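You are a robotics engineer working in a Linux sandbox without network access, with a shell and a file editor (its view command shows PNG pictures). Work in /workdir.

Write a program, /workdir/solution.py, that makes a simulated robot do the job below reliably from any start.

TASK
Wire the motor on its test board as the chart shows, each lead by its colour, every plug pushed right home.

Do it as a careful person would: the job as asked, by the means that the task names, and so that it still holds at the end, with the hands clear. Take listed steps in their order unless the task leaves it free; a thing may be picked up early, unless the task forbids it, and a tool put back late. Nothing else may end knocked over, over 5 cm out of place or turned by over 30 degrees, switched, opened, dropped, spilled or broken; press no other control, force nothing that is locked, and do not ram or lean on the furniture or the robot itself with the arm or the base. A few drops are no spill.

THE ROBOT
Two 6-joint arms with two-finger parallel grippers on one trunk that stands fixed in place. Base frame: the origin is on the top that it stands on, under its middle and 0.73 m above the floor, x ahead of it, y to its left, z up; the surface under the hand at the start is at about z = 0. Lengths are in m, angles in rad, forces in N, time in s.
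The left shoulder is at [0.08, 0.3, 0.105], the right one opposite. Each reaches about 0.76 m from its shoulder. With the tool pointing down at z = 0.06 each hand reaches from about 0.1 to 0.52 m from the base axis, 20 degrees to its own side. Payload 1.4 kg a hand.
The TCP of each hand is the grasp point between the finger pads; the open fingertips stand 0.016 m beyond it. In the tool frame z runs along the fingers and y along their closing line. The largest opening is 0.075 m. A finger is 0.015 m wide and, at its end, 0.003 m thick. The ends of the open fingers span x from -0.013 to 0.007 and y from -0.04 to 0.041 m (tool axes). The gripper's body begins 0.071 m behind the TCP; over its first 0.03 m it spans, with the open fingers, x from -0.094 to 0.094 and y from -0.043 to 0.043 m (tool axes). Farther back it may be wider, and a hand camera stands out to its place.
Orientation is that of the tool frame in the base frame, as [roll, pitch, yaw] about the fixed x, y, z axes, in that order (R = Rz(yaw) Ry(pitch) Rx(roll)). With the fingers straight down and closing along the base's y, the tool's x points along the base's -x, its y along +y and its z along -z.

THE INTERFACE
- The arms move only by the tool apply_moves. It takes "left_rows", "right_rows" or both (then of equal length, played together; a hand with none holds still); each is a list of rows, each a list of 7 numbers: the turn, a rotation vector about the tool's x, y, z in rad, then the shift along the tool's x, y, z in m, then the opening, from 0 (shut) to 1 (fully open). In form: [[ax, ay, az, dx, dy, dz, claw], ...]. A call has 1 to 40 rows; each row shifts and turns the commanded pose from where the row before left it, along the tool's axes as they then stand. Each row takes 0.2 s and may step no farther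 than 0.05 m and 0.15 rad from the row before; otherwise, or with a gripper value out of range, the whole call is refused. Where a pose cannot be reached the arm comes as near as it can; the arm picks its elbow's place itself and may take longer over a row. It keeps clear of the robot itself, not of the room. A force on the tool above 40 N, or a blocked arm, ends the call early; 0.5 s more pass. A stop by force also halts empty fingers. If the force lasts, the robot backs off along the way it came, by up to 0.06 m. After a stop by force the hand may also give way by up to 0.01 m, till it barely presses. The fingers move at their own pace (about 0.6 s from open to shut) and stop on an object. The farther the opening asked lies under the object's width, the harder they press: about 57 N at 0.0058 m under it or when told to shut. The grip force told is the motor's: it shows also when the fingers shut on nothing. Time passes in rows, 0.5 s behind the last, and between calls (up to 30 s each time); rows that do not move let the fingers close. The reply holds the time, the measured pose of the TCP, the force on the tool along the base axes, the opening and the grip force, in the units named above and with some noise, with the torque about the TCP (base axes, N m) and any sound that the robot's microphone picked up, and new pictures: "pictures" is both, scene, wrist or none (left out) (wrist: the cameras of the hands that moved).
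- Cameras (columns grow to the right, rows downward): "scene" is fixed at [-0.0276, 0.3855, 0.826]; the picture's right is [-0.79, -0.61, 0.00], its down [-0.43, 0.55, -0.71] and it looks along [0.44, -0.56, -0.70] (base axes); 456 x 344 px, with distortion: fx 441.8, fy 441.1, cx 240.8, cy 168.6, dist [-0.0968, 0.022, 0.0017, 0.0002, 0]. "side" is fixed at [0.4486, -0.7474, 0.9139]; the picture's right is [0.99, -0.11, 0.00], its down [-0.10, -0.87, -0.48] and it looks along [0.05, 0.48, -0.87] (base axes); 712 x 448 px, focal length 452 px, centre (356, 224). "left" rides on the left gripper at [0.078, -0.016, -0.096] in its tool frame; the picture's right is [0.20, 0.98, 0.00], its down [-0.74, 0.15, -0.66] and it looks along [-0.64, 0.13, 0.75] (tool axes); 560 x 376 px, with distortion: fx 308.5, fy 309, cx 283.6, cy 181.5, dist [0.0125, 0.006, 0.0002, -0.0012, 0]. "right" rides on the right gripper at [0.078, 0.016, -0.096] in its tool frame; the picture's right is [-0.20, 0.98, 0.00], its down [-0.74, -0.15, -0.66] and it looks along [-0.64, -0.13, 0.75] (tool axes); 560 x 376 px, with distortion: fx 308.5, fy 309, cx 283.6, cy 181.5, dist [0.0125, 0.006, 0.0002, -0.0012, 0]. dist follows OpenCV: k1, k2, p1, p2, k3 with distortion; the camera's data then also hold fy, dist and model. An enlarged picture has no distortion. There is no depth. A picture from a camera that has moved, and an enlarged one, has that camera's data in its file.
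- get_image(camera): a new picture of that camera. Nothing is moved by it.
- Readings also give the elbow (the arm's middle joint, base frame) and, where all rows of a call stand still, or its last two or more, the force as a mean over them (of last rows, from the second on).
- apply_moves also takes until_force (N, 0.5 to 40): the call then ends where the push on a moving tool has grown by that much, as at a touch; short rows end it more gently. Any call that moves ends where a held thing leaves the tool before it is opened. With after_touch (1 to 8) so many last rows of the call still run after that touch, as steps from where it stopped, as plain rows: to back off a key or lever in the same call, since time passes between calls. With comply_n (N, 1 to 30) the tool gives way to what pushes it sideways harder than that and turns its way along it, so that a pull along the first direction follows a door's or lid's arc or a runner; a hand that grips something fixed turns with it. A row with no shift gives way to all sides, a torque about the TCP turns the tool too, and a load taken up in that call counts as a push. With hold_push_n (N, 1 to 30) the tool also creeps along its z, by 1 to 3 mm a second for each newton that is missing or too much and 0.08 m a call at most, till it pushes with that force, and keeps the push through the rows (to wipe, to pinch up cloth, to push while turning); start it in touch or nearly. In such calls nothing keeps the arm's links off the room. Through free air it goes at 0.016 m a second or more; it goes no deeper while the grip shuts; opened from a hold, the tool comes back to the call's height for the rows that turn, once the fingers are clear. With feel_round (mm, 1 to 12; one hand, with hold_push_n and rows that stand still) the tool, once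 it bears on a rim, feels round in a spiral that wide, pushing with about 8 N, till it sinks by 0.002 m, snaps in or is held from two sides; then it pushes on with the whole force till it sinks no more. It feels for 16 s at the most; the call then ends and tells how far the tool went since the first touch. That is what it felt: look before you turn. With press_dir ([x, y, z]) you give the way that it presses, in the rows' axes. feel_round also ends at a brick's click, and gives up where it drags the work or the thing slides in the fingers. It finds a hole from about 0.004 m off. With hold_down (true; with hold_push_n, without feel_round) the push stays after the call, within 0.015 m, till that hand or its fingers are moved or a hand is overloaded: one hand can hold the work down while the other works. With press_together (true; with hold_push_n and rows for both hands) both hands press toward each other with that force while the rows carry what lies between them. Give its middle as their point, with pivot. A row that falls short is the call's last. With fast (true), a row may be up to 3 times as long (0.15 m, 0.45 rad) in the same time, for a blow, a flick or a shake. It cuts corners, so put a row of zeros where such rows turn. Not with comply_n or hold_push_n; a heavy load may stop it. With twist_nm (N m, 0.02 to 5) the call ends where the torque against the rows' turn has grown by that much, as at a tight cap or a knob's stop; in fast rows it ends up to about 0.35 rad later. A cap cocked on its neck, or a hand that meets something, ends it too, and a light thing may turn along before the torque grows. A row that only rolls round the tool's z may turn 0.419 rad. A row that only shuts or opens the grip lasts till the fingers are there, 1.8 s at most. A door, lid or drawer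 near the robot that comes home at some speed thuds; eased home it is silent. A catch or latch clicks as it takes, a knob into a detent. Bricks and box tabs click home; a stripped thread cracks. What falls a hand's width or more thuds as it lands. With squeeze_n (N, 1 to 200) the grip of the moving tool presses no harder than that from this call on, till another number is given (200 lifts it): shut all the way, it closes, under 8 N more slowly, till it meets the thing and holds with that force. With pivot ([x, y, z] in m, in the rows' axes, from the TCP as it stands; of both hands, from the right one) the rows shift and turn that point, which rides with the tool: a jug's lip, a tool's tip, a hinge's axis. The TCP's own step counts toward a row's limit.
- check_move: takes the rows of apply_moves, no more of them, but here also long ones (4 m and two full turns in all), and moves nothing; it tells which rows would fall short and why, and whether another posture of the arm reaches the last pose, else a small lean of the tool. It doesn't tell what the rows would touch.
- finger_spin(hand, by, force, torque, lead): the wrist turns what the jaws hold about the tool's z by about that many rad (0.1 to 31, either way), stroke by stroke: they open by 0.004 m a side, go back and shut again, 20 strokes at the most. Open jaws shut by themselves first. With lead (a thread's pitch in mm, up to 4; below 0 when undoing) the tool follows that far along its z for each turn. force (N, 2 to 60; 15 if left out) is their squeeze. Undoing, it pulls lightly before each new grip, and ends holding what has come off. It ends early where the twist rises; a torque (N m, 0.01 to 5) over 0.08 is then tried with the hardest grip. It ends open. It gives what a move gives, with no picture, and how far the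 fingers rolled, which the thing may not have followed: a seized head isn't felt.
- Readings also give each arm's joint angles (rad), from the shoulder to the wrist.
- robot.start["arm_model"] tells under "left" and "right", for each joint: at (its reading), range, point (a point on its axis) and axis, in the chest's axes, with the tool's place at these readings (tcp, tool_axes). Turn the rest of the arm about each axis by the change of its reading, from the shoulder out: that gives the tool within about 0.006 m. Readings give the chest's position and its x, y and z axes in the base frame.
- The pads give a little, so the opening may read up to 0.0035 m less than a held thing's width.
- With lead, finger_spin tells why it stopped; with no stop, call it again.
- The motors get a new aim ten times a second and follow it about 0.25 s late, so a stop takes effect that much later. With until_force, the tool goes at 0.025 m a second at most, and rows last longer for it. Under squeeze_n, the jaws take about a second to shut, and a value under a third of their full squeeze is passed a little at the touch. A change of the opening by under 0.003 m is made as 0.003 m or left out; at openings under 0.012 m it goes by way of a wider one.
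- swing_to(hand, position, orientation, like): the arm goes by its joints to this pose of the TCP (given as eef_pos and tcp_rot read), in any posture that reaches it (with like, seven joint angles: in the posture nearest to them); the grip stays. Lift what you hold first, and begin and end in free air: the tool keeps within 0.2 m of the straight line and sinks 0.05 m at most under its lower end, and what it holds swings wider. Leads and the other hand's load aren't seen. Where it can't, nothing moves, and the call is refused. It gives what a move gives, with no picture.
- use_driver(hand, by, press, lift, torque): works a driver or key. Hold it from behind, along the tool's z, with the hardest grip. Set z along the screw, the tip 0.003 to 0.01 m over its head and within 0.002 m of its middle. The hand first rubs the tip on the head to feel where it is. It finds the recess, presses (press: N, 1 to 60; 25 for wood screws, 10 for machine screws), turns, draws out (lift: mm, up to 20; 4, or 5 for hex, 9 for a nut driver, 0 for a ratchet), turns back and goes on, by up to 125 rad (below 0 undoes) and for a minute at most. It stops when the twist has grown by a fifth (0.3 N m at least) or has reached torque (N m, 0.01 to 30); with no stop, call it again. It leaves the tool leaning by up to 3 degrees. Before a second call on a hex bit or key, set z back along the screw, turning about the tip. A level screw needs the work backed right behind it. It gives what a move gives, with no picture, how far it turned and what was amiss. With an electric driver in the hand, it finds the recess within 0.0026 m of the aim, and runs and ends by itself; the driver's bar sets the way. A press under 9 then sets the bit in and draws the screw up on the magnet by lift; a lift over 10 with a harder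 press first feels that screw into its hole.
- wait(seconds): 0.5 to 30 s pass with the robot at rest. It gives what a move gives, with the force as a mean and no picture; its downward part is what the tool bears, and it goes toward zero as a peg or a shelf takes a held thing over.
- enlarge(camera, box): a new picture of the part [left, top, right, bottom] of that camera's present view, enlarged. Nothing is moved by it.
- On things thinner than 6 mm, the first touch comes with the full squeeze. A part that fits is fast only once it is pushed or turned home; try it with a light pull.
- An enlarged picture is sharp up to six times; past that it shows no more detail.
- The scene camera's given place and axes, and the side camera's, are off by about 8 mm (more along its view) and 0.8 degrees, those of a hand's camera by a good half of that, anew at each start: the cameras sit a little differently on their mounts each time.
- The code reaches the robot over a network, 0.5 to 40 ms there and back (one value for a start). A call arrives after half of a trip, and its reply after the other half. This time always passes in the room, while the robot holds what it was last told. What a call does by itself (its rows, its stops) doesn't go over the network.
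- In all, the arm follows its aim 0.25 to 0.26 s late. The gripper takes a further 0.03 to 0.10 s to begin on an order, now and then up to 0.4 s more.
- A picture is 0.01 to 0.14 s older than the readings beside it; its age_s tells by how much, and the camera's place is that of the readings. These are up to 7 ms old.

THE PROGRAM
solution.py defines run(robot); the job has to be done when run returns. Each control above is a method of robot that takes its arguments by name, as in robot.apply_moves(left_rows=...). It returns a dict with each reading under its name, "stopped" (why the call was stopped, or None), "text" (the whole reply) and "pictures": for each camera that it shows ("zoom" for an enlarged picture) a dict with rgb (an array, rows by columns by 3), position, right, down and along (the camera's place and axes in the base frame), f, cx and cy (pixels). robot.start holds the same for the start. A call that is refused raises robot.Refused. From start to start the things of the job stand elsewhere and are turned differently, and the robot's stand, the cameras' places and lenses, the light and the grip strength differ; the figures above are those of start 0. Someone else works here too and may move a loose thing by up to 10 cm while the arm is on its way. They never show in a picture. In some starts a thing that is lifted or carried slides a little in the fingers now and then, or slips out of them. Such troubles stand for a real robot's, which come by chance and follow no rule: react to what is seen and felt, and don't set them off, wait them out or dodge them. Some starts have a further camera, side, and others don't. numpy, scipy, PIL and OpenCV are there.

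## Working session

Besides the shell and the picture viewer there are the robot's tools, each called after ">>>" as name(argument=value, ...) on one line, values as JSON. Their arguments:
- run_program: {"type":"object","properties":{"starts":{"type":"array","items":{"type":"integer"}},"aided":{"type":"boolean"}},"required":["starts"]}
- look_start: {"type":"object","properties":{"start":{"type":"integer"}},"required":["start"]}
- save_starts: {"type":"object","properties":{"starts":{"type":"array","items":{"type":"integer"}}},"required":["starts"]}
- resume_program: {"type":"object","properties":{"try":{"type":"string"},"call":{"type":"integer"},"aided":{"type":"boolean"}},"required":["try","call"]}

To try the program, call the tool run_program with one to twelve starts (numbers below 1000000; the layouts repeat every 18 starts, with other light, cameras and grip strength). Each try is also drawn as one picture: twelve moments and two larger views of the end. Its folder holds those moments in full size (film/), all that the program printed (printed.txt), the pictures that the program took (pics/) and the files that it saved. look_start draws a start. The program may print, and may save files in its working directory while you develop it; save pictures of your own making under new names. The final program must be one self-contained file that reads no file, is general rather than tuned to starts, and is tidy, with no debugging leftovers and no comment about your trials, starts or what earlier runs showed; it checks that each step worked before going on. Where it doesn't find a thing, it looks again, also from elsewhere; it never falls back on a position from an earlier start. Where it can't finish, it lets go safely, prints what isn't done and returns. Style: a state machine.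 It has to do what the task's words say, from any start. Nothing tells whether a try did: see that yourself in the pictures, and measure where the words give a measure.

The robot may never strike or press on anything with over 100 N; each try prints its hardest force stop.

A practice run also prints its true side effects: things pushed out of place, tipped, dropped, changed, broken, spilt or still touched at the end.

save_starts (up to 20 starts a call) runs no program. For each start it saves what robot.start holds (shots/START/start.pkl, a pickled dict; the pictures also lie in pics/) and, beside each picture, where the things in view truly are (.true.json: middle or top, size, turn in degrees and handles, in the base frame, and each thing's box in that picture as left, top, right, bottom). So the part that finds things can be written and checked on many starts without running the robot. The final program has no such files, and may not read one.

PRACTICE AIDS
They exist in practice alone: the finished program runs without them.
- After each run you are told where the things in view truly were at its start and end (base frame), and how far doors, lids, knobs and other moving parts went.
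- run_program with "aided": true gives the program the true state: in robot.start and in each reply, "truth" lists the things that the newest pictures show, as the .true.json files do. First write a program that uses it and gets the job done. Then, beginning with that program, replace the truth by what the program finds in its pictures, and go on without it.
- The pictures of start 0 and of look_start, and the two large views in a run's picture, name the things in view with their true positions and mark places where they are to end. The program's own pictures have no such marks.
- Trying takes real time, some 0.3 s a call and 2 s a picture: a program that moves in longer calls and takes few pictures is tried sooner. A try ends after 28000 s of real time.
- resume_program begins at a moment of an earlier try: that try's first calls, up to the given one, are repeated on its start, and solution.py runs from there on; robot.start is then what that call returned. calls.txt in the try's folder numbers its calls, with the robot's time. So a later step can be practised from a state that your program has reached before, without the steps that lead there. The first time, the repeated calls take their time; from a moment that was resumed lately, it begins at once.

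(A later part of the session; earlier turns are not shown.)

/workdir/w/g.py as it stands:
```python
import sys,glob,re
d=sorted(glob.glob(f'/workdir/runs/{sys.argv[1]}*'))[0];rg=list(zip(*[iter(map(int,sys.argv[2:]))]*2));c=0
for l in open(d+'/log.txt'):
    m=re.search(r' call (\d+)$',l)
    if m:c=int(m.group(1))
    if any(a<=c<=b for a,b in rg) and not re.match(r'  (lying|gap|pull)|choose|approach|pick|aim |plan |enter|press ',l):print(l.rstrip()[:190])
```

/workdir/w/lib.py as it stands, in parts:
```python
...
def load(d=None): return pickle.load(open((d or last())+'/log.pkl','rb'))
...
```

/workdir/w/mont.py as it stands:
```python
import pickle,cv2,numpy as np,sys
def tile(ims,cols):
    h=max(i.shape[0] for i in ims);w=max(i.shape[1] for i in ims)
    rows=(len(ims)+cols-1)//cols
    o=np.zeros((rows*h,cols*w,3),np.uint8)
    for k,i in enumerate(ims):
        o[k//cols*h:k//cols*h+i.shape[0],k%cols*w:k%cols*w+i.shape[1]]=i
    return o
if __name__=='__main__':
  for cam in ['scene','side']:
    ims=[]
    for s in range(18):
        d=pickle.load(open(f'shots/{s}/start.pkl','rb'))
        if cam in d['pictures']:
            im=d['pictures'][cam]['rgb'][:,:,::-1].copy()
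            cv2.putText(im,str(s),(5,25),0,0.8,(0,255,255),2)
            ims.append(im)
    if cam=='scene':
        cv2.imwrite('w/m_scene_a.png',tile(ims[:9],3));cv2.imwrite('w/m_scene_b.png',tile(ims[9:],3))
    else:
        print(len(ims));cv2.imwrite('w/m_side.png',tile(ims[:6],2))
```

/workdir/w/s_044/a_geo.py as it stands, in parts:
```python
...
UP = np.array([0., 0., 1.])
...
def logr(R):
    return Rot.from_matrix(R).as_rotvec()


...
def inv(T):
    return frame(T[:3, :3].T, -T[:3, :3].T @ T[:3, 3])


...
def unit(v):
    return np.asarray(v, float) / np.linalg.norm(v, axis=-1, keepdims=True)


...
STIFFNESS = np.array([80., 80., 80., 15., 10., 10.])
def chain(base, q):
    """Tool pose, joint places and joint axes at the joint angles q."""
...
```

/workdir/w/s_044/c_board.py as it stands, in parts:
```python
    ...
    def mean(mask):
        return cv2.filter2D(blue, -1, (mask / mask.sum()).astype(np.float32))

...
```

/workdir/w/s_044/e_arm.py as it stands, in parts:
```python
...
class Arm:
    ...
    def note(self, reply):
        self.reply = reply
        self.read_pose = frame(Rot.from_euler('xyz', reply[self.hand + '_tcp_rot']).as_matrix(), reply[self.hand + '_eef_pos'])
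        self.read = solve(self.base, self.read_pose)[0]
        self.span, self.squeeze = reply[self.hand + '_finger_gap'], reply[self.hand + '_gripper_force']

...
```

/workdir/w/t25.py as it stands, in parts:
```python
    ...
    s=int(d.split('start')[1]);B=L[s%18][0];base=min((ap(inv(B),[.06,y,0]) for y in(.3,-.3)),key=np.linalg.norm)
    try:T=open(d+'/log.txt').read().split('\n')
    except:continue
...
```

```bash
cd /workdir/w; python3 g.py 044_start35 690 865 | cut -c1-240; python3 - <<'E'
import pickle
C,A=pickle.load(open('../runs/044_start35/calls.pkl','rb'))
for n,name,k,odd,r in C:
    if 835<=n<=864:print(n,name,k,r['right_eef_pos'],r['right_contact_force'],r['right_finger_gap'],r['stopped'])
E
```

```text
  plan left [ 0.118 -0.183  0.006] -89 1.56 1 [-12.  15.  15.] 62
  grip 0.0104 [ -5.672 -10.185   9.042] 87
rear green PE call 711
  hold ('PE',) left 4 3.34
  site [ 0.126 -0.107  0.028] 90 [66.    20.746]
  wall [-1.7 -1. ]
  arc 3.3:52+21/28 2.3:41+21/30 1.8:35+15/32 1.8:30+8/33 1.9:27+1/33 2.3:16+-7/33 1.7:16+-7/34
  held [ 0.948  0.42  45.585] [19.08  0.11] 0.91
hover green PE call 740
  plugging left inf None
relay green PE call 740
  hold ('PE',) left 4 3.34
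hover green Z2 call 740
  plugging left 1.33 60
  held [ 6.558 -0.421 32.797] [14.313  1.171] 0.8
  joint [ 0.472  0.601 44.538] [16.918  0.36 ] 0.86
  board [ 0.955 -0.625  0.583] [-0.142 -0.063  0.09 ] 6 8 6 8 8 7 0 10 10 10
  aimed 0.7 [ 0.3  0.5 -3.8 -0.  -0.3 -0.1]
  entry [-0.9  0.8 -1.4] [-0.1  1.2 -1.4] [-0.9  0.9 -1.4] [-0.4  1.2 -1.5] [-0.7  0.4 -1.1] N [-0.7  0.4 -1.1 -0.3 -0.3  0.2]
  board [ 0.652 -0.616  0.318] [ 0.02  -0.11  -0.033] 5 8 4 8 8 7 0 8 10 10
  held [ 0.734  0.598 43.761] [16.337  0.35 ] 0.82
  joint [ 0.521  0.602 44.191] [16.554  0.414] 0.87
  MISS [-1.376 -0.859 -1.558] [-2.606 -0.623  0.778]
  board [ 0.097 -0.854  0.232] [-0.159  0.016 -0.094] 6 8 6 8 8 7 0 10 10 10
  aimed 0.5 [ 0.  -0.3 -3.1 -0.4  0.1 -0.2]
  entry [-0.4 -0.4  3.3] [-0.4 -1.   6. ] N [-0.3 -1.7 10.8 -0.  -0.1 -0.2]
  press 15:11.2/8.8 18:11.9/9.2 21:12.5/14.1 24:17.1/13.2* 27:17.2/17.9* [ 1.1 -3.2 17.2 -0.9 -0.3  0. ]
release green Z2 call 794
  board [ 0.098 -0.681  0.566] [-0.177 -0.01  -0.171] 4 8 10 8 8 6 8 6 10 10
  out Z2 -0.1 0.71
move_over green Z2 call 802
  hold ('Z2', 'PE') right 39 4.41
cal right 8 1.21 True [-3.238  0.731 -0.716  4.724  0.312 -0.157] [0.261 0.165] -85.71247211895646
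  board [-12.903  -2.267   0.533] [-0.213  0.385 -2.47 ] 0 0 9 6 5 8 10 4 0 0
  out Z2 0.2 0.82
  regripped 0.0106 [ 3.1 -0.9 -0.8 -0.4 -0.9 -0.3]
TROUBLE a move was stopped: stopped in row 4 (right hand): the arm was blocked; the commanded pose is now the measured one
drop green Z2 call 851
  board [-13.537  -1.449   2.147] [-0.184  0.178 -2.468] 3 0 10 6 7 8 10 6 0 0
  out Z2 0.2 0.77
locate green Z2 call 857
  located [ 2.005 -2.071  1.01 ] -0.1 0 0 0 7 8 8 8 8 0 6
move_over green Z2 call 864
  hold ('Z2', 'PE') right 39 4.41
  board [-13.43   -2.091   0.658] [-0.259  0.348 -2.42 ] 0 0 10 6 5 8 10 4 0 0
  out Z2 0.4 0.83
  regripped 0.0106 [ 2.   0.4  0.8  0.  -0.3 -0. ]
TROUBLE a move was stopped: stopped in row 4 (right hand): the arm was blocked; the commanded pose is now the measured one
838 apply_moves {'right_rows': 9} [0.1662, 0.1222, 0.0977] [0.3, -0.5, 0.6] 0.0321 None
840 apply_moves {'right_rows': 3} [0.1646, 0.123, 0.0969] [0.7, 0.2, 0.5] 0.0321 None
841 apply_moves {'right_rows': 5, 'squeeze_n': 200} [0.1616, 0.1238, 0.0971] [-0.1, -2.3, 3.0] 0.0106 None
844 apply_moves {'right_rows': 4} [0.1622, 0.124, 0.0976] [0.1, -2.6, -0.2] 0.0106 None
846 apply_moves {'right_rows': 4} [0.1629, 0.1244, 0.0983] [0.3, -1.8, -3.4] 0.0106 None
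848 apply_moves {'right_rows': 4} [0.1637, 0.1246, 0.0992] [0.9, -1.6, -5.7] 0.0106 None
850 apply_moves {'right_rows': 4} [0.1631, 0.1234, 0.0977] [-0.2, 0.5, -2.0] 0.0106 stopped in row 4 (right hand): the arm was blocked; the commanded pose is now the measured one
852 swing_to {'hand': 'right', 'position': [0.1631, 0.1234, 0.0977], 'orientation': [3.112, 0.798, -1.8609999999999998]} [0.1629, 0.1233, 0.0974] [-0.1, -0.3, -0.4] 0.0106 None
853 apply_moves {'right_rows': 5, 'squeeze_n': 200} [0.1629, 0.1233, 0.0974] [0.2, -1.0, -0.8] 0.0276 None
855 apply_moves {'right_rows': 8} [0.1611, 0.1132, 0.1434] [0.0, 0.5, -0.2] 0.0276 None
859 apply_moves {'right_rows': 7} [0.1239, -0.0464, 0.2593] [0.0, -0.4, 0.9] 0.0276 None
861 apply_moves {'right_rows': 20} [0.2815, -0.4302, 0.2395] [0.2, 0.6, -0.6] 0.0276 None
863 apply_moves {'left_rows': 18} [0.2815, -0.4303, 0.2399] [0.1, -0.2, -0.8] 0.0276 None
```

```bash
cd /workdir/w; cat > t28.py <<'E'
exec(open('lib.py').read())
rows=[]
for d in sorted(glob.glob('../runs/04[2-4]*')):
    try:C,A=pickle.load(open(d+'/calls.pkl','rb'))
    except:continue
    hand={n:('left' if 'left_rows' in k or k.get('hand')=='left' else 'right') for n,name,k,odd,r in C}
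    blocked=[n for n,name,k,odd,r in C if r['stopped'] and 'blocked' in r['stopped']]
    for n,aim,read,spring,lag in A:
        Ta,Tr=chain(np.zeros(3),aim)[0],chain(np.zeros(3),read)[0]
        rows.append((np.linalg.norm((Ta-Tr)[:3,3]),np.linalg.norm(logr((inv(Ta)@Tr)[:3,:3])),np.abs(aim-read).max(),d[8:],n,n+2 in blocked,(aim-read).round(2)))
print('before block');[print(np.round(r[:3],3),*r[3:]) for r in rows if r[5]][:0]
for i in range(3):
    print('largest',i);[print(np.round(r[:3],3),*r[3:]) for r in sorted(rows,key=lambda r:-r[i])[:4]]
E
python3 t28.py | awk 'NR<12 || NR>30' ; python3 g.py 044_start28 820 910 | cut -c1-200; python3 g.py 044_start28 1378 1470 | cut -c1-200; grep -n "pull" g.py
```

```text
before block
[0.079 0.25  0.138] 044_start28 893 True [ 0.   -0.06 -0.05 -0.14  0.   -0.01]
[0.08  0.252 0.136] 044_start28 934 True [-0.   -0.06 -0.05 -0.14  0.01 -0.01]
[0.076 0.232 0.121] 044_start28 980 True [ 0.   -0.05 -0.06 -0.12  0.01 -0.01]
[0.078 0.254 0.148] 044_start28 1023 True [-0.   -0.06 -0.05 -0.15 -0.01 -0.01]
[0.079 0.253 0.142] 044_start28 1066 True [-0.   -0.06 -0.05 -0.14  0.01 -0.01]
[0.081 0.252 0.134] 044_start28 1108 True [-0.   -0.06 -0.06 -0.13  0.01  0.01]
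[0.077 0.247 0.14 ] 044_start28 1151 True [-0.   -0.06 -0.05 -0.14  0.01 -0.01]
[0.081 0.253 0.133] 044_start28 1192 True [-0.   -0.06 -0.06 -0.13 -0.   -0.01]
[0.078 0.252 0.145] 044_start28 1235 True [-0.   -0.06 -0.05 -0.14 -0.01 -0.01]
[0.081 0.252 0.133] 044_start28 1278 True [-0.   -0.06 -0.06 -0.13 -0.01  0.01]
[0.059 0.177 0.076] 044_start35 1494 True [-0.01 -0.06 -0.04 -0.08 -0.01 -0.  ]
[0.045 0.146 0.084] 044_start35 1539 True [ 0.   -0.03 -0.03 -0.08 -0.01  0.01]
[0.057 0.173 0.089] 044_start35 1580 True [ 0.   -0.03 -0.05 -0.09 -0.    0.01]
[0.043 0.148 0.094] 044_start35 1617 True [-0.   -0.03 -0.02 -0.09 -0.    0.  ]
largest 0
[0.284 0.114 0.926] 043_start17 1795 False [ 0.93  0.57 -0.44 -0.01 -0.08  0.91]
[0.145 0.547 0.274] 044_start18 1422 False [-0.01  0.12  0.15  0.27  0.09  0.  ]
[0.142 0.439 0.213] 044_start28 1457 True [ 0.    0.14  0.08  0.21  0.02 -0.01]
[0.139 0.409 0.174] 044_start28 1494 False [-0.01  0.15  0.08  0.17  0.03 -0.  ]
largest 1
[0.145 0.547 0.274] 044_start18 1422 False [-0.01  0.12  0.15  0.27  0.09  0.  ]
[0.133 0.503 0.251] 044_start18 1420 False [-0.01  0.11  0.14  0.25  0.08  0.  ]
[0.134 0.502 0.264] 044_start18 1809 False [-0.01  0.1   0.14  0.26  0.07 -0.01]
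[0.125 0.481 0.219] 044_start18 1735 False [-0.    0.12  0.14  0.22  0.09  0.01]
largest 2
[0.284 0.114 0.926] 043_start17 1795 False [ 0.93  0.57 -0.44 -0.01 -0.08  0.91]
[0.028 0.094 0.355] 042_start1 394 False [-0.    0.13  0.05  0.08  0.02  0.35]
[0.074 0.359 0.322] 044_start24 684 False [ 0.    0.04  0.07  0.04  0.32 -0.01]
[0.087 0.4   0.305] 044_start35 277 False [-0.01  0.04  0.09  0.13 -0.31 -0.  ]
release green Z1 call 833
  board [-0.928  1.193 -0.072] [ 0.237  0.122 -0.056] 0 0 0 4 0 0 8 0 10 0
  out Z1 0.2 0.78
move_over green Z1 call 841
  hold ('Z1', 'PE') right 39 4.68
cal right 9 0.74 True [ 0.289 -1.259  0.119  1.124  1.184 -0.26 ] [0.264 0.171] -82.725316724868
  board [ 5.668  2.232 -0.367] [-0.287  0.37   0.522] 2 7 8 8 4 8 6 5 0 0
  out Z1 0.2 0.67
  regripped 0.0105 [ 0.6  0.7  0.1 -0.   0.  -0.1]
TROUBLE a move was stopped: stopped in row 4 (right hand): the arm was blocked; the commanded pose is now the measured one
drop green Z1 call 896
  board [5.962 2.304 0.521] [-0.165  0.269  0.429] 6 8 7 8 4 8 7 1 0 0
  out Z1 0.4 0.6
locate green Z1 call 902
  located [-0.94  -1.492 -2.287] 0.0 0 0 0 0 7 8 7 10 10 0
move_over green Z1 call 909
  hold ('Z1', 'PE') right 39 4.68
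  board [ 5.389  2.063 -0.487] [-0.304  0.192  0.51 ] 3 6 8 8 5 8 7 4 0 0
  out Z1 0.5 0.59
  regripped 0.0105 [-0.4 -0.5 -0.8 -0.3  0.1 -0.1]
TROUBLE a move was stopped: stopped in row 4 (right hand): the arm was blocked; the commanded pose is now the measured one
move_over green Z1 call 1378
  hold ('Z1', 'PE') right 39 4.68
  board [ 6.261  1.777 -0.314] [-0.352  0.23   0.352] 2 6 8 8 4 8 7 4 0 0
  out Z1 4.0 0.61
  regripped 0.0105 [ 1.4  0.8  1.9  0.1 -0.8 -0.1]
hover green PE call 1414
  plugging right 1.7 -10
  held [13.424 -0.171 37.035] [39.166  0.722] 0.84
  board [ 2.326  2.029 -0.119] [-0.477  0.269  0.643] 8 8 9 8 0 0 0 0 0 0
  aimed 0.4 [-0.1 -0.2 -1.2 -0.  -0.1  0.1]
  entry [-0.7 -2.   2.7] [ 0.8 -0.7 11. ] N [ 0.8 -0.7 11.  -0.2 -0.1 -0.1]
  STOPPED
  press 15:13.9/11.8 18:15.2/13.9 21:16.8/15.2 24:19.4/19.2 [ 0.  -1.1 13.7 -0.2 -0.1 -0.2]
release green PE call 1462
  board [2.069 2.426 1.348] [-0.414  0.275  0.7  ] 8 8 6 8 0 0 0 0 0 0
  out PE 5.1 0.7
reseat green PE call 1470
  hold ('PE',) right 39 3.93
  board [ 1.836  2.183 -0.457] [-0.414  0.385  0.627] 8 6 6 2 0 0 0 0 0 0
  out PE 5.3 0.64
  regripped 0.0105 [-1.   1.   1.8  0.3  0.2 -0. ]
6:    if any(a<=c<=b for a,b in rg) and not re.match(r'  (lying|gap|pull)|choose|approach|pick|aim |plan |enter|press ',l):print(l.rstrip()[:190])
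```

```bash
cd /workdir/w; cat > t29.py <<'E'
exec(open('lib.py').read())
for d in sorted(glob.glob('../runs/04[3-4]*')):
    C,A=pickle.load(open(d+'/calls.pkl','rb'));Cn={c[0]:c for c in C};seq=[]
    for n,aim,read,spring,lag in A:
        T,pl,ax=chain(np.zeros(3),read);J=np.cross(ax,T[:3,3]-pl);F=np.linalg.lstsq(J,spring*STIFFNESS,rcond=None)[0]
        if F[2]>2 and n in Cn:
            r=Cn[n][4];h='left' if 'left_rows' in Cn[n][2] else 'right'
            seq.append((n,F[2],np.linalg.norm((chain(np.zeros(3),aim)[0]-T)[:3,3]),r[h+'_contact_force'][2],h,np.linalg.norm(logr((inv(chain(np.zeros(3),aim)[0])@T)[:3,:3]))))
        elif seq:
            l=seq[-1];bl=any(Cn[k][4]['stopped'] for k in range(l[0],l[0]+3) if k in Cn)
            print(d[8:],l[0],l[4],'BLOCK' if bl else 'ok',*[f'{s[1]:.0f}:{s[2]*1000:.0f}/{s[5]:.2f}/{s[3]}' for s in seq[-4:]]);seq=[]
E
python3 t29.py | awk '!/BLOCK/ || NR%4==0'
```

```text
043_start10 405 left ok 6:14/0.05/-4.7 9:16/0.07/-3.4 11:20/0.09/-3.8 14:9/0.04/-1.7
043_start10 761 left ok 17:40/0.16/-9.2 20:46/0.18/-8.8 23:50/0.21/-4.3 23:11/0.04/-1.4
043_start10 885 left ok 14:32/0.12/-8.4 17:38/0.15/-8.7 20:45/0.17/-9.4 23:45/0.19/-4.1
043_start10 1546 left ok 17:39/0.15/-9.0 20:46/0.18/-9.2 23:52/0.20/-9.0 24:14/0.06/-0.9
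043_start10 1658 left ok 14:30/0.12/-8.2 17:36/0.14/-7.8 20:44/0.17/-8.9 22:17/0.08/-0.4
043_start10 1783 left ok 17:39/0.16/-9.1 20:46/0.18/-9.7 23:51/0.21/-10.2 23:9/0.04/-0.7
043_start10 1919 left ok 15:36/0.15/-8.4 17:43/0.18/-8.8 20:46/0.19/-4.2 21:9/0.05/-0.3
043_start10 2031 left ok 14:35/0.14/-7.6 17:42/0.17/-9.2 20:47/0.19/-9.8 23:48/0.21/-3.2
043_start11 869 left ok 19:18/0.06/-8.7 22:21/0.08/-9.2 25:24/0.08/-9.1 28:12/0.05/-1.8
043_start17 459 left ok 3:10/0.04/-3.7 6:15/0.06/-3.0 9:15/0.08/0.0
043_start17 870 left ok 13:29/0.12/-6.8 16:36/0.14/-8.7 19:44/0.17/-8.5 21:12/0.05/-0.6
043_start17 947 left ok 3:12/0.02/-6.8 6:16/0.06/-3.7 9:20/0.08/-2.0 12:10/0.04/-1.5
043_start17 988 left ok 3:15/0.04/-5.5 6:19/0.07/-3.4 9:15/0.06/-1.9
043_start17 1178 left ok 16:32/0.13/-8.1 19:39/0.15/-8.9 22:46/0.18/-9.5 24:28/0.13/-0.5
043_start17 1251 left ok 3:13/0.03/-6.2 6:17/0.07/-3.3 9:12/0.04/-0.4
043_start17 1862 left ok 16:51/0.18/-8.5 19:61/0.22/-9.3 22:71/0.26/-9.1 22:10/0.04/-0.1
043_start17 2033 left ok 13:39/0.14/-9.7 16:50/0.18/-8.0 19:61/0.22/-8.7 20:11/0.04/-0.8
044_start16 795 left ok 9:29/0.11/-7.7 12:37/0.15/-9.4 15:45/0.18/-6.8 16:10/0.04/-0.4
044_start16 1147 left ok 3:12/0.04/-4.9 6:18/0.06/-5.1 9:21/0.09/-3.3 11:11/0.04/-1.1
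044_start16 1188 left ok 3:11/0.03/-4.2 6:15/0.06/-4.4 9:20/0.08/-3.6 12:11/0.04/-1.1
044_start16 1233 left ok 3:11/0.03/-5.3 6:17/0.06/-4.3 9:18/0.08/-1.0
044_start18 1357 right ok 6:22/0.07/-6.7 9:35/0.12/-9.7 12:47/0.16/-8.7 14:10/0.04/-1.0
044_start18 1438 right ok 12:48/0.17/-10.2 15:62/0.22/-13.3 18:76/0.27/-15.9 19:12/0.06/1.7
044_start18 1504 right ok 15:51/0.19/-8.3 18:66/0.24/-9.5 21:81/0.29/-9.0 21:7/0.03/0.2
044_start18 1570 right ok 15:53/0.19/-8.5 18:65/0.23/-9.2 21:75/0.26/-9.3 21:9/0.04/-1.0
044_start18 1753 right ok 15:54/0.19/-10.7 18:66/0.23/-14.5 22:79/0.28/-17.7 21:6/0.02/0.0
044_start18 1839 right ok 22:76/0.28/-11.3 25:92/0.33/-14.0 28:108/0.38/-16.3 31:122/0.44/-18.1
044_start18 1894 right ok 15:52/0.18/-9.5 18:64/0.22/-9.5 21:74/0.26/-9.4 21:9/0.04/-0.2
044_start24 570 right ok 3:10/0.03/-4.2 6:17/0.06/-7.2 9:22/0.09/-4.0 12:10/0.04/-0.9
044_start24 621 right ok 12:32/0.14/-11.3 15:40/0.17/-11.2 18:44/0.20/-5.6 21:10/0.04/-1.3
044_start24 720 right ok 15:28/0.11/-7.9 19:34/0.13/-8.8 22:39/0.15/-9.1 24:27/0.11/-0.2
044_start24 782 right ok 18:39/0.17/-8.9 22:46/0.19/-8.9 25:46/0.21/-2.7 25:10/0.04/-1.8
044_start24 1597 right ok 3:14/0.04/-5.5 6:20/0.08/-3.8 9:11/0.05/-0.4
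044_start28 980 right BLOCK 3:23/0.07/-3.2 6:40/0.12/-6.9 9:58/0.18/-8.9 12:76/0.23/-8.2
044_start28 1151 right BLOCK 6:24/0.09/-1.7 9:41/0.14/-4.6 12:59/0.20/-8.8 15:77/0.25/-7.4
044_start28 1319 right BLOCK 6:28/0.09/-4.5 9:45/0.14/-7.3 12:63/0.20/-8.3 15:81/0.25/-9.8
044_start28 1408 right ok 3:19/0.05/-3.1 6:36/0.10/-6.0 9:50/0.16/-3.8 11:19/0.05/-0.5
044_start32 447 left ok 3:10/0.03/-6.0 6:13/0.06/-2.7 9:18/0.08/-2.8 12:20/0.10/-0.2
044_start32 500 left ok 6:11/0.04/-7.0 9:16/0.06/-6.0 12:19/0.08/-4.3 15:9/0.04/-1.2
044_start32 545 left ok 3:10/0.03/-7.3 6:15/0.06/-6.6 9:18/0.08/-3.7 12:8/0.04/-0.5
044_start32 1107 left ok 6:10/0.04/-4.7 9:13/0.05/-2.8 12:16/0.07/-3.5 15:9/0.04/-0.5
044_start32 1694 left ok 9:21/0.08/-4.0 12:29/0.11/-5.5 15:36/0.14/-5.5 18:38/0.15/-1.6
044_start32 1772 left ok 9:29/0.11/-6.7 12:38/0.15/-7.6 15:45/0.18/-5.9 17:10/0.04/-0.8
044_start32 1934 left ok 6:21/0.07/-6.3 9:30/0.11/-7.8 12:34/0.14/-3.9 14:11/0.04/-0.1
044_start35 922 right BLOCK 3:11/0.04/-0.5 6:27/0.09/-3.6 9:44/0.14/-6.1
044_start35 1082 right BLOCK 3:10/0.04/-0.1 6:25/0.09/-2.2 9:42/0.14/-5.1
044_start35 1240 right BLOCK 3:9/0.04/1.7 6:26/0.09/-1.8 9:43/0.15/-5.1
044_start35 1402 right BLOCK 3:8/0.04/0.6 6:25/0.09/-0.8 9:42/0.14/-5.0
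044_start35 1580 right BLOCK 3:23/0.07/-2.3 6:39/0.12/-6.4 9:57/0.17/-7.4
```

```bash
cd /workdir/w; cat > t30.py <<'E'
exec(open('lib.py').read())
for run,lo,hi in (('044_start35',843,851),('044_start35',1570,1584),('044_start28',885,897),('044_start28',1448,1460),('044_start18',1408,1440),('044_start18',1823,1840)):
    C,A=pickle.load(open(f'../runs/{run}/calls.pkl','rb'));An={a[0]:a for a in A};prev=None
    for n,name,k,odd,r in C:
        p=np.array(r['right_eef_pos'])
        if lo<=n<=hi:
            s=f"{n} {k.get('right_rows')} dt {r['t']-t:.2f} moved {((p-prev)*1000).round(1)} F {r['right_contact_force']} tq {r['right_wrist_torque']}"
            if n in An:_,aim,read,_,_=An[n];s+=f" off {((chain(np.zeros(3),aim)[0]-chain(np.zeros(3),read)[0])[:3,3]*1000).round()} {(aim-read).round(2)}"
            print(s,r['stopped'] and 'STOP' or '')
        prev=p;t=r['t']
    print(run,r and np.round(An[max(k for k in An if k<hi)][2],2))
E
python3 t30.py | cut -c1-200
```

```text
844 4 dt 1.40 moved [0.6 0.2 0.5] F [0.1, -2.6, -0.2] tq [-0.06, 0.0, 0.0] off [-1.  8.  4.] [ 0.    0.   -0.   -0.04  0.01  0.  ] 
846 4 dt 1.40 moved [0.7 0.4 0.7] F [0.3, -1.8, -3.4] tq [-0.1, -0.03, -0.01] off [-0. 16. 19.] [ 0.01 -0.01 -0.01 -0.06  0.01  0.01] 
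848 4 dt 1.40 moved [0.8 0.2 0.9] F [0.9, -1.6, -5.7] tq [-0.02, -0.06, -0.01] off [ 1. 23. 35.] [ 0.01 -0.03 -0.03 -0.09  0.01  0.01] 
850 4 dt 1.80 moved [-0.6 -1.2 -1.5] F [-0.2, 0.5, -2.0] tq [0.04, -0.03, -0.03] STOP
044_start35 [ 1.33  0.12  0.4   0.25 -0.01  0.03]
1570 3 dt 1.20 moved [0.5 0.4 0.4] F [-0.3, -1.5, -1.2] tq [0.04, 0.0, 0.01] off [1. 8. 3.] [ 0.    0.01 -0.02 -0.02 -0.    0.  ] 
1572 2 dt 1.00 moved [0.1 1.4 1.3] F [0.0, -0.9, 0.3] tq [0.01, -0.03, 0.03] off [1. 7. 2.] [ 0.    0.01 -0.02 -0.02 -0.    0.  ] 
1573 5 dt 1.70 moved [-1.5  0.7  0.4] F [-1.0, -2.1, -0.4] tq [-0.01, 0.01, -0.01] off [2. 7. 2.] [ 0.    0.01 -0.02 -0.01 -0.01  0.  ] 
1576 4 dt 1.40 moved [0.3 0.1 0.2] F [0.1, -2.6, -2.3] tq [-0.03, -0.01, 0.0] off [ 4. 15. 17.] [ 0.    0.   -0.03 -0.04 -0.    0.  ] 
1578 4 dt 1.40 moved [1.3 0.3 0.8] F [0.2, -1.8, -6.4] tq [0.02, -0.01, -0.01] off [ 4. 22. 33.] [ 0.   -0.02 -0.04 -0.06 -0.    0.01] 
1580 4 dt 1.40 moved [0.5 0.1 0.8] F [-0.6, -2.3, -7.4] tq [0.0, -0.02, 0.03] off [ 6. 29. 48.] [ 0.   -0.03 -0.05 -0.09 -0.    0.01] 
1582 4 dt 1.90 moved [-1.3 -0.6 -1.4] F [-0.8, 0.9, 1.1] tq [0.03, -0.01, 0.03] STOP
1584 None dt 0.70 moved [-0.5  0.  -0.2] F [0.1, 0.2, -0.4] tq [-0.04, -0.07, -0.01] 
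044_start35 [ 1.33  0.13  0.39  0.25 -0.02  0.03]
885 4 dt 1.30 moved [0.8 0.2 1. ] F [-1.0, -1.1, 1.0] tq [-0.04, 0.04, 0.0] off [4. 8. 4.] [-0.    0.   -0.   -0.04  0.   -0.01] 
887 4 dt 1.30 moved [0.2 0.3 0.4] F [-0.5, -0.5, -2.9] tq [-0.06, 0.05, -0.01] off [ 7. 15. 19.] [-0.   -0.01 -0.01 -0.06  0.   -0.01] 
889 4 dt 1.40 moved [0.3 0.1 0.7] F [-0.6, -1.2, -4.8] tq [-0.03, -0.01, -0.02] off [10. 23. 35.] [-0.   -0.03 -0.03 -0.09  0.   -0.01] 
891 4 dt 1.30 moved [0.5 0.2 0.7] F [-0.6, -1.6, -8.0] tq [-0.04, 0.0, -0.02] off [13. 30. 52.] [ 0.   -0.04 -0.04 -0.11  0.   -0.01] 
893 4 dt 1.30 moved [0.5 0.4 0.6] F [-2.0, -2.1, -8.0] tq [-0.12, 0.06, -0.02] off [15. 36. 69.] [ 0.   -0.06 -0.05 -0.14  0.   -0.01] 
895 4 dt 1.80 moved [-1.9 -0.9 -1.8] F [-0.8, 2.1, -1.6] tq [0.03, 0.03, -0.02] STOP
897 None dt 0.70 moved [-0.5 -0.1 -0.5] F [0.0, 0.5, 0.1] tq [0.0, 0.03, -0.02] 
044_start28 [ 1.16  0.25  0.27  0.33 -0.01 -0.01]
1449 8 dt 2.10 moved [-1.5 -0.9 -8.3] F [0.7, 1.9, 3.8] tq [0.12, -0.03, 0.02] off [ -4. -24. -37.] [ 0.    0.04  0.02  0.09  0.   -0.01] 
1451 7 dt 1.90 moved [-1.2 -1.3 -2.9] F [0.4, 1.1, 11.8] tq [0.06, 0.05, -0.01] off [ -9. -48. -75.] [-0.    0.09  0.04  0.15  0.01 -0.01] 
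1453 4 dt 1.30 moved [-0.1 -0.7 -1.3] F [0.6, -0.7, 13.9] tq [0.04, 0.01, 0.0] off [-12. -59. -89.] [ 0.    0.11  0.06  0.17  0.01 -0.  ] 
1455 4 dt 1.40 moved [ 0.  -0.3 -1.6] F [-0.8, -2.0, 15.2] tq [0.1, 0.01, -0.05] off [ -14.  -70. -103.] [ 0.    0.12  0.07  0.19  0.01 -0.  ] 
1457 4 dt 1.30 moved [-0.5 -0.7 -2.6] F [0.4, -1.5, 19.2] tq [0.09, -0.04, -0.03] off [ -16.  -82. -114.] [ 0.    0.14  0.08  0.21  0.02 -0.01] 
1459 4 dt 1.80 moved [2.7 3.4 5.7] F [0.8, 3.4, 0.5] tq [-0.1, 0.02, -0.06] STOP
1460 None dt 0.70 moved [0.8 0.5 1.3] F [0.3, -1.0, -0.5] tq [-0.09, 0.08, 0.03] 
044_start28 [ 1.41  0.76 -0.5   0.62 -0.15  0.16]
1408 6 dt 1.80 moved [-1.1  0.4 -3.4] F [-5.1, 0.5, 17.9] tq [-0.03, -0.11, 0.03] off [-48. -12. -48.] [-0.01  0.05  0.07  0.12  0.04  0.01] 
1410 4 dt 1.30 moved [-1.2 -0.1 -1.1] F [-5.3, 1.4, 20.7] tq [-0.03, -0.12, 0.03] off [-56. -13. -54.] [-0.01  0.06  0.08  0.14  0.05  0.  ] 
1412 4 dt 1.30 moved [-1.9 -0.2 -2.8] F [-5.7, -0.6, 22.2] tq [-0.02, -0.15, 0.02] off [-65. -15. -58.] [-0.01  0.07  0.09  0.16  0.06  0.  ] 
1414 4 dt 1.30 moved [-0.4  0.2 -0.5] F [-6.0, -0.1, 25.4] tq [-0.06, -0.15, 0.02] off [-74. -17. -63.] [-0.01  0.08  0.1   0.18  0.06  0.  ] 
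1416 4 dt 1.40 moved [-0.1 -0.1 -0.2] F [-6.8, 0.6, 27.0] tq [-0.04, -0.19, -0.03] off [-85. -19. -69.] [-0.01  0.09  0.11  0.21  0.07  0.  ] 
1418 4 dt 1.30 moved [-0.3  0.2 -0.5] F [-7.4, 0.8, 31.8] tq [-0.11, -0.22, -0.01] off [-95. -22. -74.] [-0.01  0.1   0.13  0.23  0.08  0.  ] 
1420 4 dt 1.30 moved [-0.6  0.4 -0.6] F [-7.5, 0.7, 33.3] tq [-0.08, -0.28, -0.05] off [-106.  -25.  -78.] [-0.01  0.11  0.14  0.25  0.08  0.  ] 
1422 4 dt 1.30 moved [-0.3  0.3 -0.5] F [-7.7, 1.4, 36.0] tq [-0.07, -0.32, -0.01] off [-116.  -27.  -81.] [-0.01  0.12  0.15  0.27  0.09  0.  ] 
1424 18 dt 4.20 moved [ 6.6 -2.4 10. ] F [-2.9, 0.1, 1.7] tq [-0.06, -0.26, 0.01] off [-2. -1. -6.] [-0.    0.02  0.    0.01  0.    0.01] 
1426 4 dt 1.30 moved [ 0.3 -0.1  0.4] F [-3.1, -0.1, -0.5] tq [-0.06, -0.21, 0.01] off [7. 0. 4.] [-0.    0.01 -0.01 -0.02 -0.01  0.01] 
1428 4 dt 1.30 moved [0.1 0.1 0.5] F [-2.2, -0.7, -4.2] tq [-0.03, -0.14, 0.01] off [15.  2. 15.] [-0.01  0.   -0.03 -0.04 -0.01  0.01] 
1430 4 dt 1.40 moved [ 0.3 -0.5  0.5] F [-1.9, 0.2, -6.5] tq [-0.07, -0.16, 0.01] off [22.  3. 26.] [-0.   -0.01 -0.04 -0.07 -0.02  0.01] 
1432 4 dt 1.30 moved [0.3 0.  0.5] F [-1.4, 0.2, -10.2] tq [-0.06, -0.11, 0.02] off [29.  4. 38.] [-0.   -0.02 -0.05 -0.09 -0.03  0.01] 
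1434 4 dt 1.30 moved [ 0.2 -0.1  0.4] F [-1.1, 0.0, -13.3] tq [-0.01, -0.08, -0.02] off [36.  5. 50.] [-0.   -0.03 -0.06 -0.12 -0.04  0.01] 
1436 4 dt 1.30 moved [ 0.4 -0.3  0.5] F [-0.3, 0.5, -15.9] tq [-0.02, -0.07, 0.02] off [42.  6. 63.] [-0.   -0.04 -0.08 -0.14 -0.05  0.01] 
1438 4 dt 1.50 moved [40.4  7.9 66.7] F [0.7, 0.6, 1.7] tq [-0.03, 0.16, -0.01] off [ 7. -2. 10.] [-0.   -0.   -0.   -0.04 -0.02  0.01] 
1440 6 dt 1.80 moved [ -5.4   1.1 -17. ] F [-0.6, 0.4, -0.4] tq [-0.01, 0.0, -0.02] off [ -4.  -1. -10.] [-0.    0.01  0.01  0.01  0.01  0.01] 
044_start18 [ 0.34 -0.53  0.8   0.34 -0.4   0.38]
1823 4 dt 1.30 moved [ 0.3 -0.8  0.4] F [-3.8, -0.3, 3.1] tq [-0.09, -0.2, -0.04] off [4. 6. 1.] [ 0.01  0.01  0.   -0.03  0.01  0.02] 
1825 4 dt 1.30 moved [ 0.5 -0.1  0.6] F [-1.9, -0.8, -2.0] tq [-0.08, -0.12, 0.0] off [12.  7. 12.] [ 0.   -0.   -0.01 -0.05  0.    0.02] 
1827 4 dt 1.40 moved [ 0.3 -0.4  0.4] F [-2.4, -0.6, -2.8] tq [-0.09, -0.13, 0.05] off [21.  8. 25.] [ 0.01 -0.01 -0.03 -0.08 -0.01  0.02] 
1829 4 dt 1.30 moved [ 0.4 -0.8  0.3] F [-2.4, -0.4, -6.3] tq [-0.14, -0.14, 0.01] off [28. 10. 37.] [ 0.01 -0.02 -0.04 -0.1  -0.02  0.02] 
1831 4 dt 1.30 moved [0.2 0.4 0.5] F [-1.9, -0.5, -7.6] tq [-0.06, -0.12, 0.0] off [35. 10. 50.] [ 0.   -0.03 -0.05 -0.13 -0.02  0.02] 
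1833 4 dt 1.40 moved [ 0.3 -0.2  0.7] F [-2.0, 0.3, -11.3] tq [-0.05, -0.07, 0.04] off [41. 10. 64.] [ 0.01 -0.04 -0.07 -0.16 -0.04  0.02] 
1835 4 dt 1.30 moved [ 0.1 -0.1  0.4] F [-1.8, -0.6, -14.0] tq [-0.09, 0.0, 0.01] off [47. 11. 78.] [ 0.   -0.05 -0.08 -0.19 -0.05  0.02] 
1837 4 dt 1.30 moved [ 0.2 -0.2  0.5] F [-1.1, -0.3, -16.3] tq [-0.04, 0.03, 0.0] off [53. 11. 93.] [ 0.   -0.06 -0.1  -0.22 -0.06  0.02] 
1839 4 dt 1.30 moved [ 0.4 -0.4  0.6] F [-1.4, -0.1, -18.1] tq [-0.03, 0.01, 0.0] off [ 57.  11. 108.] [ 0.   -0.07 -0.11 -0.24 -0.07  0.02] 
044_start18 [ 0.34 -0.51  0.91  0.44 -0.36  0.37]
```

```bash
cd /workdir/w; python3 g.py 044_start32 398 580 1055 1140 | grep -v board | cut -c1-200; echo; python3 g.py 044_start16 740 830 1100 1270 | grep -v board| cut -c1-200
```

```text
  aimed 0.6 [-0.1 -0.1 -2.4 -0.3 -0.7 -0.2]
  entry [-1.3 -0.8  2.6] [-0.  -0.1  6. ] N [0.6 0.  9.2 0.3 0.  0.2]
  press 15:11.4/7.5 18:11.8/10.4 21:12.4/12.4 24:13.1/13.7 27:13.8/15.3 30:14.7/18.4 33:15.4/19.1 36:17.3/22.1 [ 4.2 -0.7 17.3 -0.  -0.8 -0.4]
  held [14.775  0.265 44.952] [36.225 -0.536] 0.98
  aimed 0.6 [-0.1 -0.1 -3.2  0.  -0.6 -0.5]
  entry [-1.5 -0.4  2.4] [-1.1 -0.2  3.6] [ 0.3 -0.3  6.6] N [ 0.3 -0.3  6.6 -0.  -0.2 -0.3]
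  press 15:11.4/11.2 18:11.9/14.3 21:12.6/14.6 24:13.2/17.7 27:13.4/18.9 30:14.8/21.0 33:15.7/23.6 36:16.3/25.5 [ 3.6 -0.3 16.3 -0.4 -1.2 -0.5]
  held [15.024  0.285 44.806] [36.898 -0.499] 0.98
  aimed 0.6 [ 0.2  0.2 -2.6 -0.6 -0.1 -0.4]
  entry [-2. -2.  3.] [-0.1 -0.6  5.8] N [ 0.5 -0.8  9.7  0.1 -0.2  0. ]
  press 15:11.4/7.1 18:12.1/11.0 21:12.5/15.3 24:12.9/17.1 27:13.2/20.4 30:14.4/21.6 33:15.4/21.9 36:16.0/22.9 [ 3.3 -1.3 16.  -0.1 -1.  -0. ]
  held [15.712  0.146 43.658] [36.579 -0.526] 0.99
  aimed 0.8 [ 0.4  0.3 -3.  -0.4 -0.3 -0.5]
  entry [-0.5  0.7  3.1] [1.1 1.3 6.5] N [ 1.1  1.3  6.5  0.7 -0.5 -0.2]
  press 15:11.0/6.6 18:12.4/9.4 21:13.4/12.4 24:14.7/13.4 27:15.2/15.3 30:15.8/16.9 33:20.0/17.7* 36:21.0/21.7* [ 5.1  0.9 21.   0.7 -1.7 -0.9]
  aimed 0.7 [-0.3 -0.1 -4.  -0.1 -0.5 -0.2]
  entry [-0.9  1.2  2.7] [-0.2  0.5  5.8] N [0.6 0.2 7.5 0.2 0.1 0.2]
  press 15:11.6/7.7 18:11.7/10.1 21:11.8/12.0 24:13.0/14.3 27:13.5/15.1 30:14.4/17.3 33:15.7/20.1 36:17.5/21.9 [ 4.7  0.4 17.5  0.1 -0.9  0.5]
  held [12.546  0.299 50.848] [24.659 -0.144] 0.92
  aimed 0.7 [-0.1  0.2 -4.4 -0.  -0.4 -0. ]
  entry [-0.8 -0.2  3.1] [-0.2 -1.1  6.3] N [ 0.2 -1.1 11.1 -0.3  0.1  0.4]
  press 15:11.5/6.3 18:12.8/7.6 21:13.6/9.7 24:14.2/12.2 27:14.8/14.6 30:19.1/13.7* 33:19.6/20.5* [ 3.1 -1.7 19.6 -0.3 -0.9  0.7]

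  aimed 0.7 [-0.2 -0.1 -2.2 -0.2 -0.9 -0.3]
  entry [-0.1 -0.6  1.8] [-0.2 -0.4  3.1] [1.4 0.2 6.4] N [ 2.9  0.9 11.3 -0.3 -1.1 -0. ]
  press 15:12.0/13.6 18:12.5/15.2 21:13.4/19.1 24:14.3/20.8 27:16.3/22.8 30:16.4/27.3 33:16.7/29.6 36:17.2/31.1 [ 8.6 -0.4 17.2 -0.5 -2.1  0.1]
  held [19.41   0.522 40.184] [46.578  0.462] 1.0
  aimed 0.7 [-0.1 -0.3 -2.7 -0.5 -0.6 -0.4]
  entry [-0.4 -1.1  0.6] [0.2 1.2 3. ] [ 1.6  2.9 11. ] N [ 1.6  2.9 11.   0.4 -0.5 -0.4]
  press 15:14.5/11.0 18:16.1/12.0 21:17.2/14.2 24:21.8/13.8* 27:22.3/18.4* [ 6.   3.5 22.3  0.5 -1.6  0. ]
release blue N call 826
  out N -0.3 0.58
  aimed 0.6 [-0.2  0.3 -2.   0.1 -0.6 -0.4]
  entry [-0.5 -0.3  2.8] [0.4 0.7 6.3] N [ 0.8  0.3 11.2  0.3  0.1  0. ]
  press 15:11.3/9.4 18:11.8/10.7 21:12.6/12.2 24:13.7/13.9 27:14.8/17.1 30:15.5/18.1 33:16.5/21.0 36:18.1/21.9 [ 4.8  0.7 18.1  0.2 -0.8  0.3]
  held [15.952  0.538 42.659] [36.683 -0.057] 0.96
  aimed 0.8 [ 0.5  0.3 -4.3 -0.1 -0.1  0.1]
  entry [-0.7 -1.   4. ] [0.7 0.  9.3] N [ 0.7  0.   9.3  0.1 -0.1 -0.1]
  press 15:11.8/11.2 18:12.7/12.1 21:12.7/13.3 24:14.2/15.7 27:15.1/18.1 30:15.8/19.5 33:17.4/20.2 36:18.1/22.7 [ 5.   0.4 18.1  0.2 -1.3 -0.5]
  held [15.987  0.519 42.667] [36.913 -0.123] 0.97
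  aimed 0.6 [-0.  -0.  -1.7 -0.7 -0.4 -0.3]
  entry [-1.2 -3.1  3.1] [ 0.  -1.3  5.7] N [ 0.6 -1.2  9.5 -0.3 -0.  -0.1]
  press 15:11.0/5.4 18:11.5/10.7 21:11.9/14.2 24:13.5/15.6 27:13.6/18.7 30:14.2/18.6 33:16.0/21.4 36:16.6/22.6 [ 4.5 -0.8 16.6 -0.2 -0.9 -0. ]
  held [16.069  0.468 42.429] [36.722 -0.129] 0.99
  aimed 0.7 [-0.2  0.1 -4.7  0.1  0.  -0.1]
  entry [-0.4 -0.2  3.2] [1.4 1.2 6. ] N [ 1.9  1.1 11.1  0.7 -0.4 -0.1]
  press 15:11.5/8.4 18:12.9/10.0 21:13.4/10.7 24:14.3/13.6 27:15.2/15.3 30:16.4/16.1 33:20.9/17.8* 36:22.6/22.2* [ 5.7  2.2 22.6  0.7 -1.7 -0.5]
release green PE call 1270
  out PE -0.2 0.66
```

```bash
cd /workdir/w; cat > t31.py <<'E'
exec(open('lib.py').read())
import re
rows=[]
for d in sorted(glob.glob('../runs/04[2-9]*')):
    if len(sys.argv)>1 and d[8:11] not in sys.argv:continue
    try:C,A=pickle.load(open(d+'/calls.pkl','rb'))
    except:continue
    Cn={c[0]:c for c in C};al=None;prev=''
    for l in open(d+'/log.txt'):
        w=l.replace('[',' ').replace(']',' ').split()
        if l.startswith('  held') or l.startswith('  joint'):al=float(w[4]);tip=w[1:4]
        if l[0]!=' ' and 'call' in l:
            if w[0]=='press':n0=int(w[-1]);sock=w[2];re_=prev=='reseat'
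            prev=w[0]
        if l.startswith('  press') and not re_:
            st=[x for x in w if ':' in x];k=next((i for i,x in enumerate(st) if '*' in x),None)
            i=(k-1 if k else 0) if k is not None else min(4,len(st)-1)
            if n0+2*i+2 not in Cn or not st:continue
            c=Cn[n0+2*i+2];h='left' if 'left_rows' in c[2] else 'right';r=c[4]
            R=Rot.from_euler('xyz',r[h+'_tcp_rot']).as_matrix();x=unit(R[:,0]*[1,1,0]);Bm=np.c_[x,np.cross(UP,x),UP]
            off=np.array(w[-6:],float)
            rows.append((k is None,d[8:],sock,al,15+3*i,(np.array(r[h+'_contact_force'])@Bm).round(1),(np.array(r[h+'_wrist_torque'])@Bm).round(2),(off[:3]@Bm).round(1),(off[3:]@Bm).round(1)))
pickle.dump(rows,open('res.pkl','wb'))
for r in rows:
    if r[0]:print('NO',*r[1:])
for no in (False,True):
    S=[r for r in rows if r[0]==no];print(no,len(S))
    for i in (3,4,5,6,7,8):print(np.mean([r[i] for r in S],0).round(2),np.std([r[i] for r in S],0).round(2))
E
python3 t31.py
```

```text
NO 043_start10 U2 33.243 27 [-2.9  0.8 18.3] [ 0.02  0.22 -0.04] [-4.7  1.3 17.9] [ 0.9  0.1 -0.7]
NO 043_start17 U2 32.309 27 [-2.  -0.2 17.9] [0.04 0.26 0.  ] [-1.   8.2 15.3] [ 3.2 -0.3 -1.3]
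NO 043_start17 E 32.095 27 [-3.6  0.1 18.3] [ 0.02  0.21 -0.02] [-1.3  9.8 15.8] [ 1.9  0.3 -0.5]
NO 043_start17 E 31.475 27 [-2.4  1.4 18.8] [0.05 0.12 0.03] [ 0.2  9.3 16.4] [ 2.1 -0.1 -0.6]
NO 043_start17 E 31.13 27 [-4.4 -1.1 20.1] [-0.03  0.18  0.04] [-0.9  9.8 15.9] [ 2.2  0.  -0.9]
NO 044_start16 N 37.747 27 [ 0.6 -2.6 22.8] [-0.07  0.41  0.02] [-7.6  4.  17.2] [1.3 1.7 0.1]
NO 044_start16 PE 35.986 27 [-1.8  1.1 17.1] [0.02 0.21 0.03] [-4.1  2.6 18.1] [0.4 0.7 0.3]
NO 044_start16 PE 36.683 27 [-1.1  0.3 18.1] [0.01 0.23 0.02] [-4.1  2.9 18.1] [ 0.7  1.1 -0.5]
NO 044_start16 PE 36.913 27 [-2.4  1.1 18.7] [-0.01  0.22 -0.04] [-2.9  3.5 16.6] [0.7 0.6 0. ]
NO 044_start18 Z2 36.661 27 [ 4.8  0.3 25.5] [ 0.01  0.26 -0.01] [-7.6  0.4 18.4] [-0.6  3.  -1.1]
NO 044_start18 Z2 42.609 27 [ 6.8  0.4 27. ] [ 0.01  0.19 -0.03] [-8.5  2.4 19.2] [ 0.   2.4 -0.8]
NO 044_start18 Z2 34.864 27 [ 3.2  2.3 26.6] [0.06 0.29 0.  ] [-6.6  1.6 15.1] [-0.5  2.2 -0.3]
NO 044_start18 Z2 42.697 27 [ 5.4  1.9 27.8] [-0.01  0.25  0.02] [-7.3  3.3 16.3] [ 0.2  2.  -1.5]
NO 044_start24 E 42.395 27 [-2.1 -0.9 19.9] [-0.02  0.43  0.  ] [-2.9 -9.1 14.1] [-2.9  1.7  1.6]
NO 044_start24 E 42.816 27 [ 1.4 -0.3 25.1] [ 0.02  0.35 -0.02] [-2.6 -7.4 16. ] [-2.6  1.1  0.9]
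NO 044_start24 E 35.462 27 [-0.8 -0.7 20. ] [-0.01  0.15 -0.02] [-2.2 -8.3 16.6] [-1.9  0.3  0. ]
NO 044_start28 PE 39.166 24 [ 1.3  0.9 19.2] [ 0.01  0.1  -0.03] [ 1.   0.4 13.7] [ 0.2 -0.2 -0.2]
NO 044_start32 U2 35.252 27 [-3.5  0.8 15.3] [-0.01  0.25 -0.02] [-3.5  2.4 17.3] [ 0.3  0.7 -0.4]
NO 044_start32 U2 36.225 27 [-3.   0.4 18.9] [ 0.05  0.28 -0.02] [-3.2  1.7 16.3] [ 0.9  0.9 -0.5]
NO 044_start32 U2 36.898 27 [-1.4  0.8 20.4] [ 0.01  0.25 -0.02] [-2.5  2.5 16. ] [0.5 0.9 0. ]
NO 044_start32 PE 24.801 27 [-1.2 -0.9 15.1] [ 0.02  0.15 -0.02] [-0.4 -4.7 17.5] [-0.9  0.1  0.5]
NO 044_start32 Z2 33.075 27 [ 3.3 -0.3 25. ] [-0.    0.17  0.04] [-7.8  0.2 18.8] [0.9 2.9 0.4]
NO 044_start32 Z2 41.426 27 [ 2.8  0.3 23.7] [-0.05  0.16  0.01] [-8.7  0.8 17.8] [1.3 2.  0.8]
NO 044_start32 Z2 38.956 27 [-1.  -0.6 18. ] [0.03 0.29 0.  ] [-7.5  0.7 22.4] [0.1 1.9 0.2]
False 177
32.87 6.26
21.34 4.82
[-0.63  0.04 15.39] [1.37 0.81 2.76]
[-0.    0.17  0.  ] [0.03 0.08 0.02]
[-4.28  1.25 20.62] [2.04 3.26 2.05]
[ 0.51  1.49 -0.04] [1.12 0.62 0.54]
True 24
36.29 4.3
26.88 0.6
[-0.17  0.22 20.73] [3.04 1.04 3.66]
[ 0.01  0.23 -0.  ] [0.03 0.08 0.02]
[-4.03  1.6  16.95] [2.93 4.97 1.77]
[ 0.35  1.08 -0.19] [1.41 0.98 0.71]
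```

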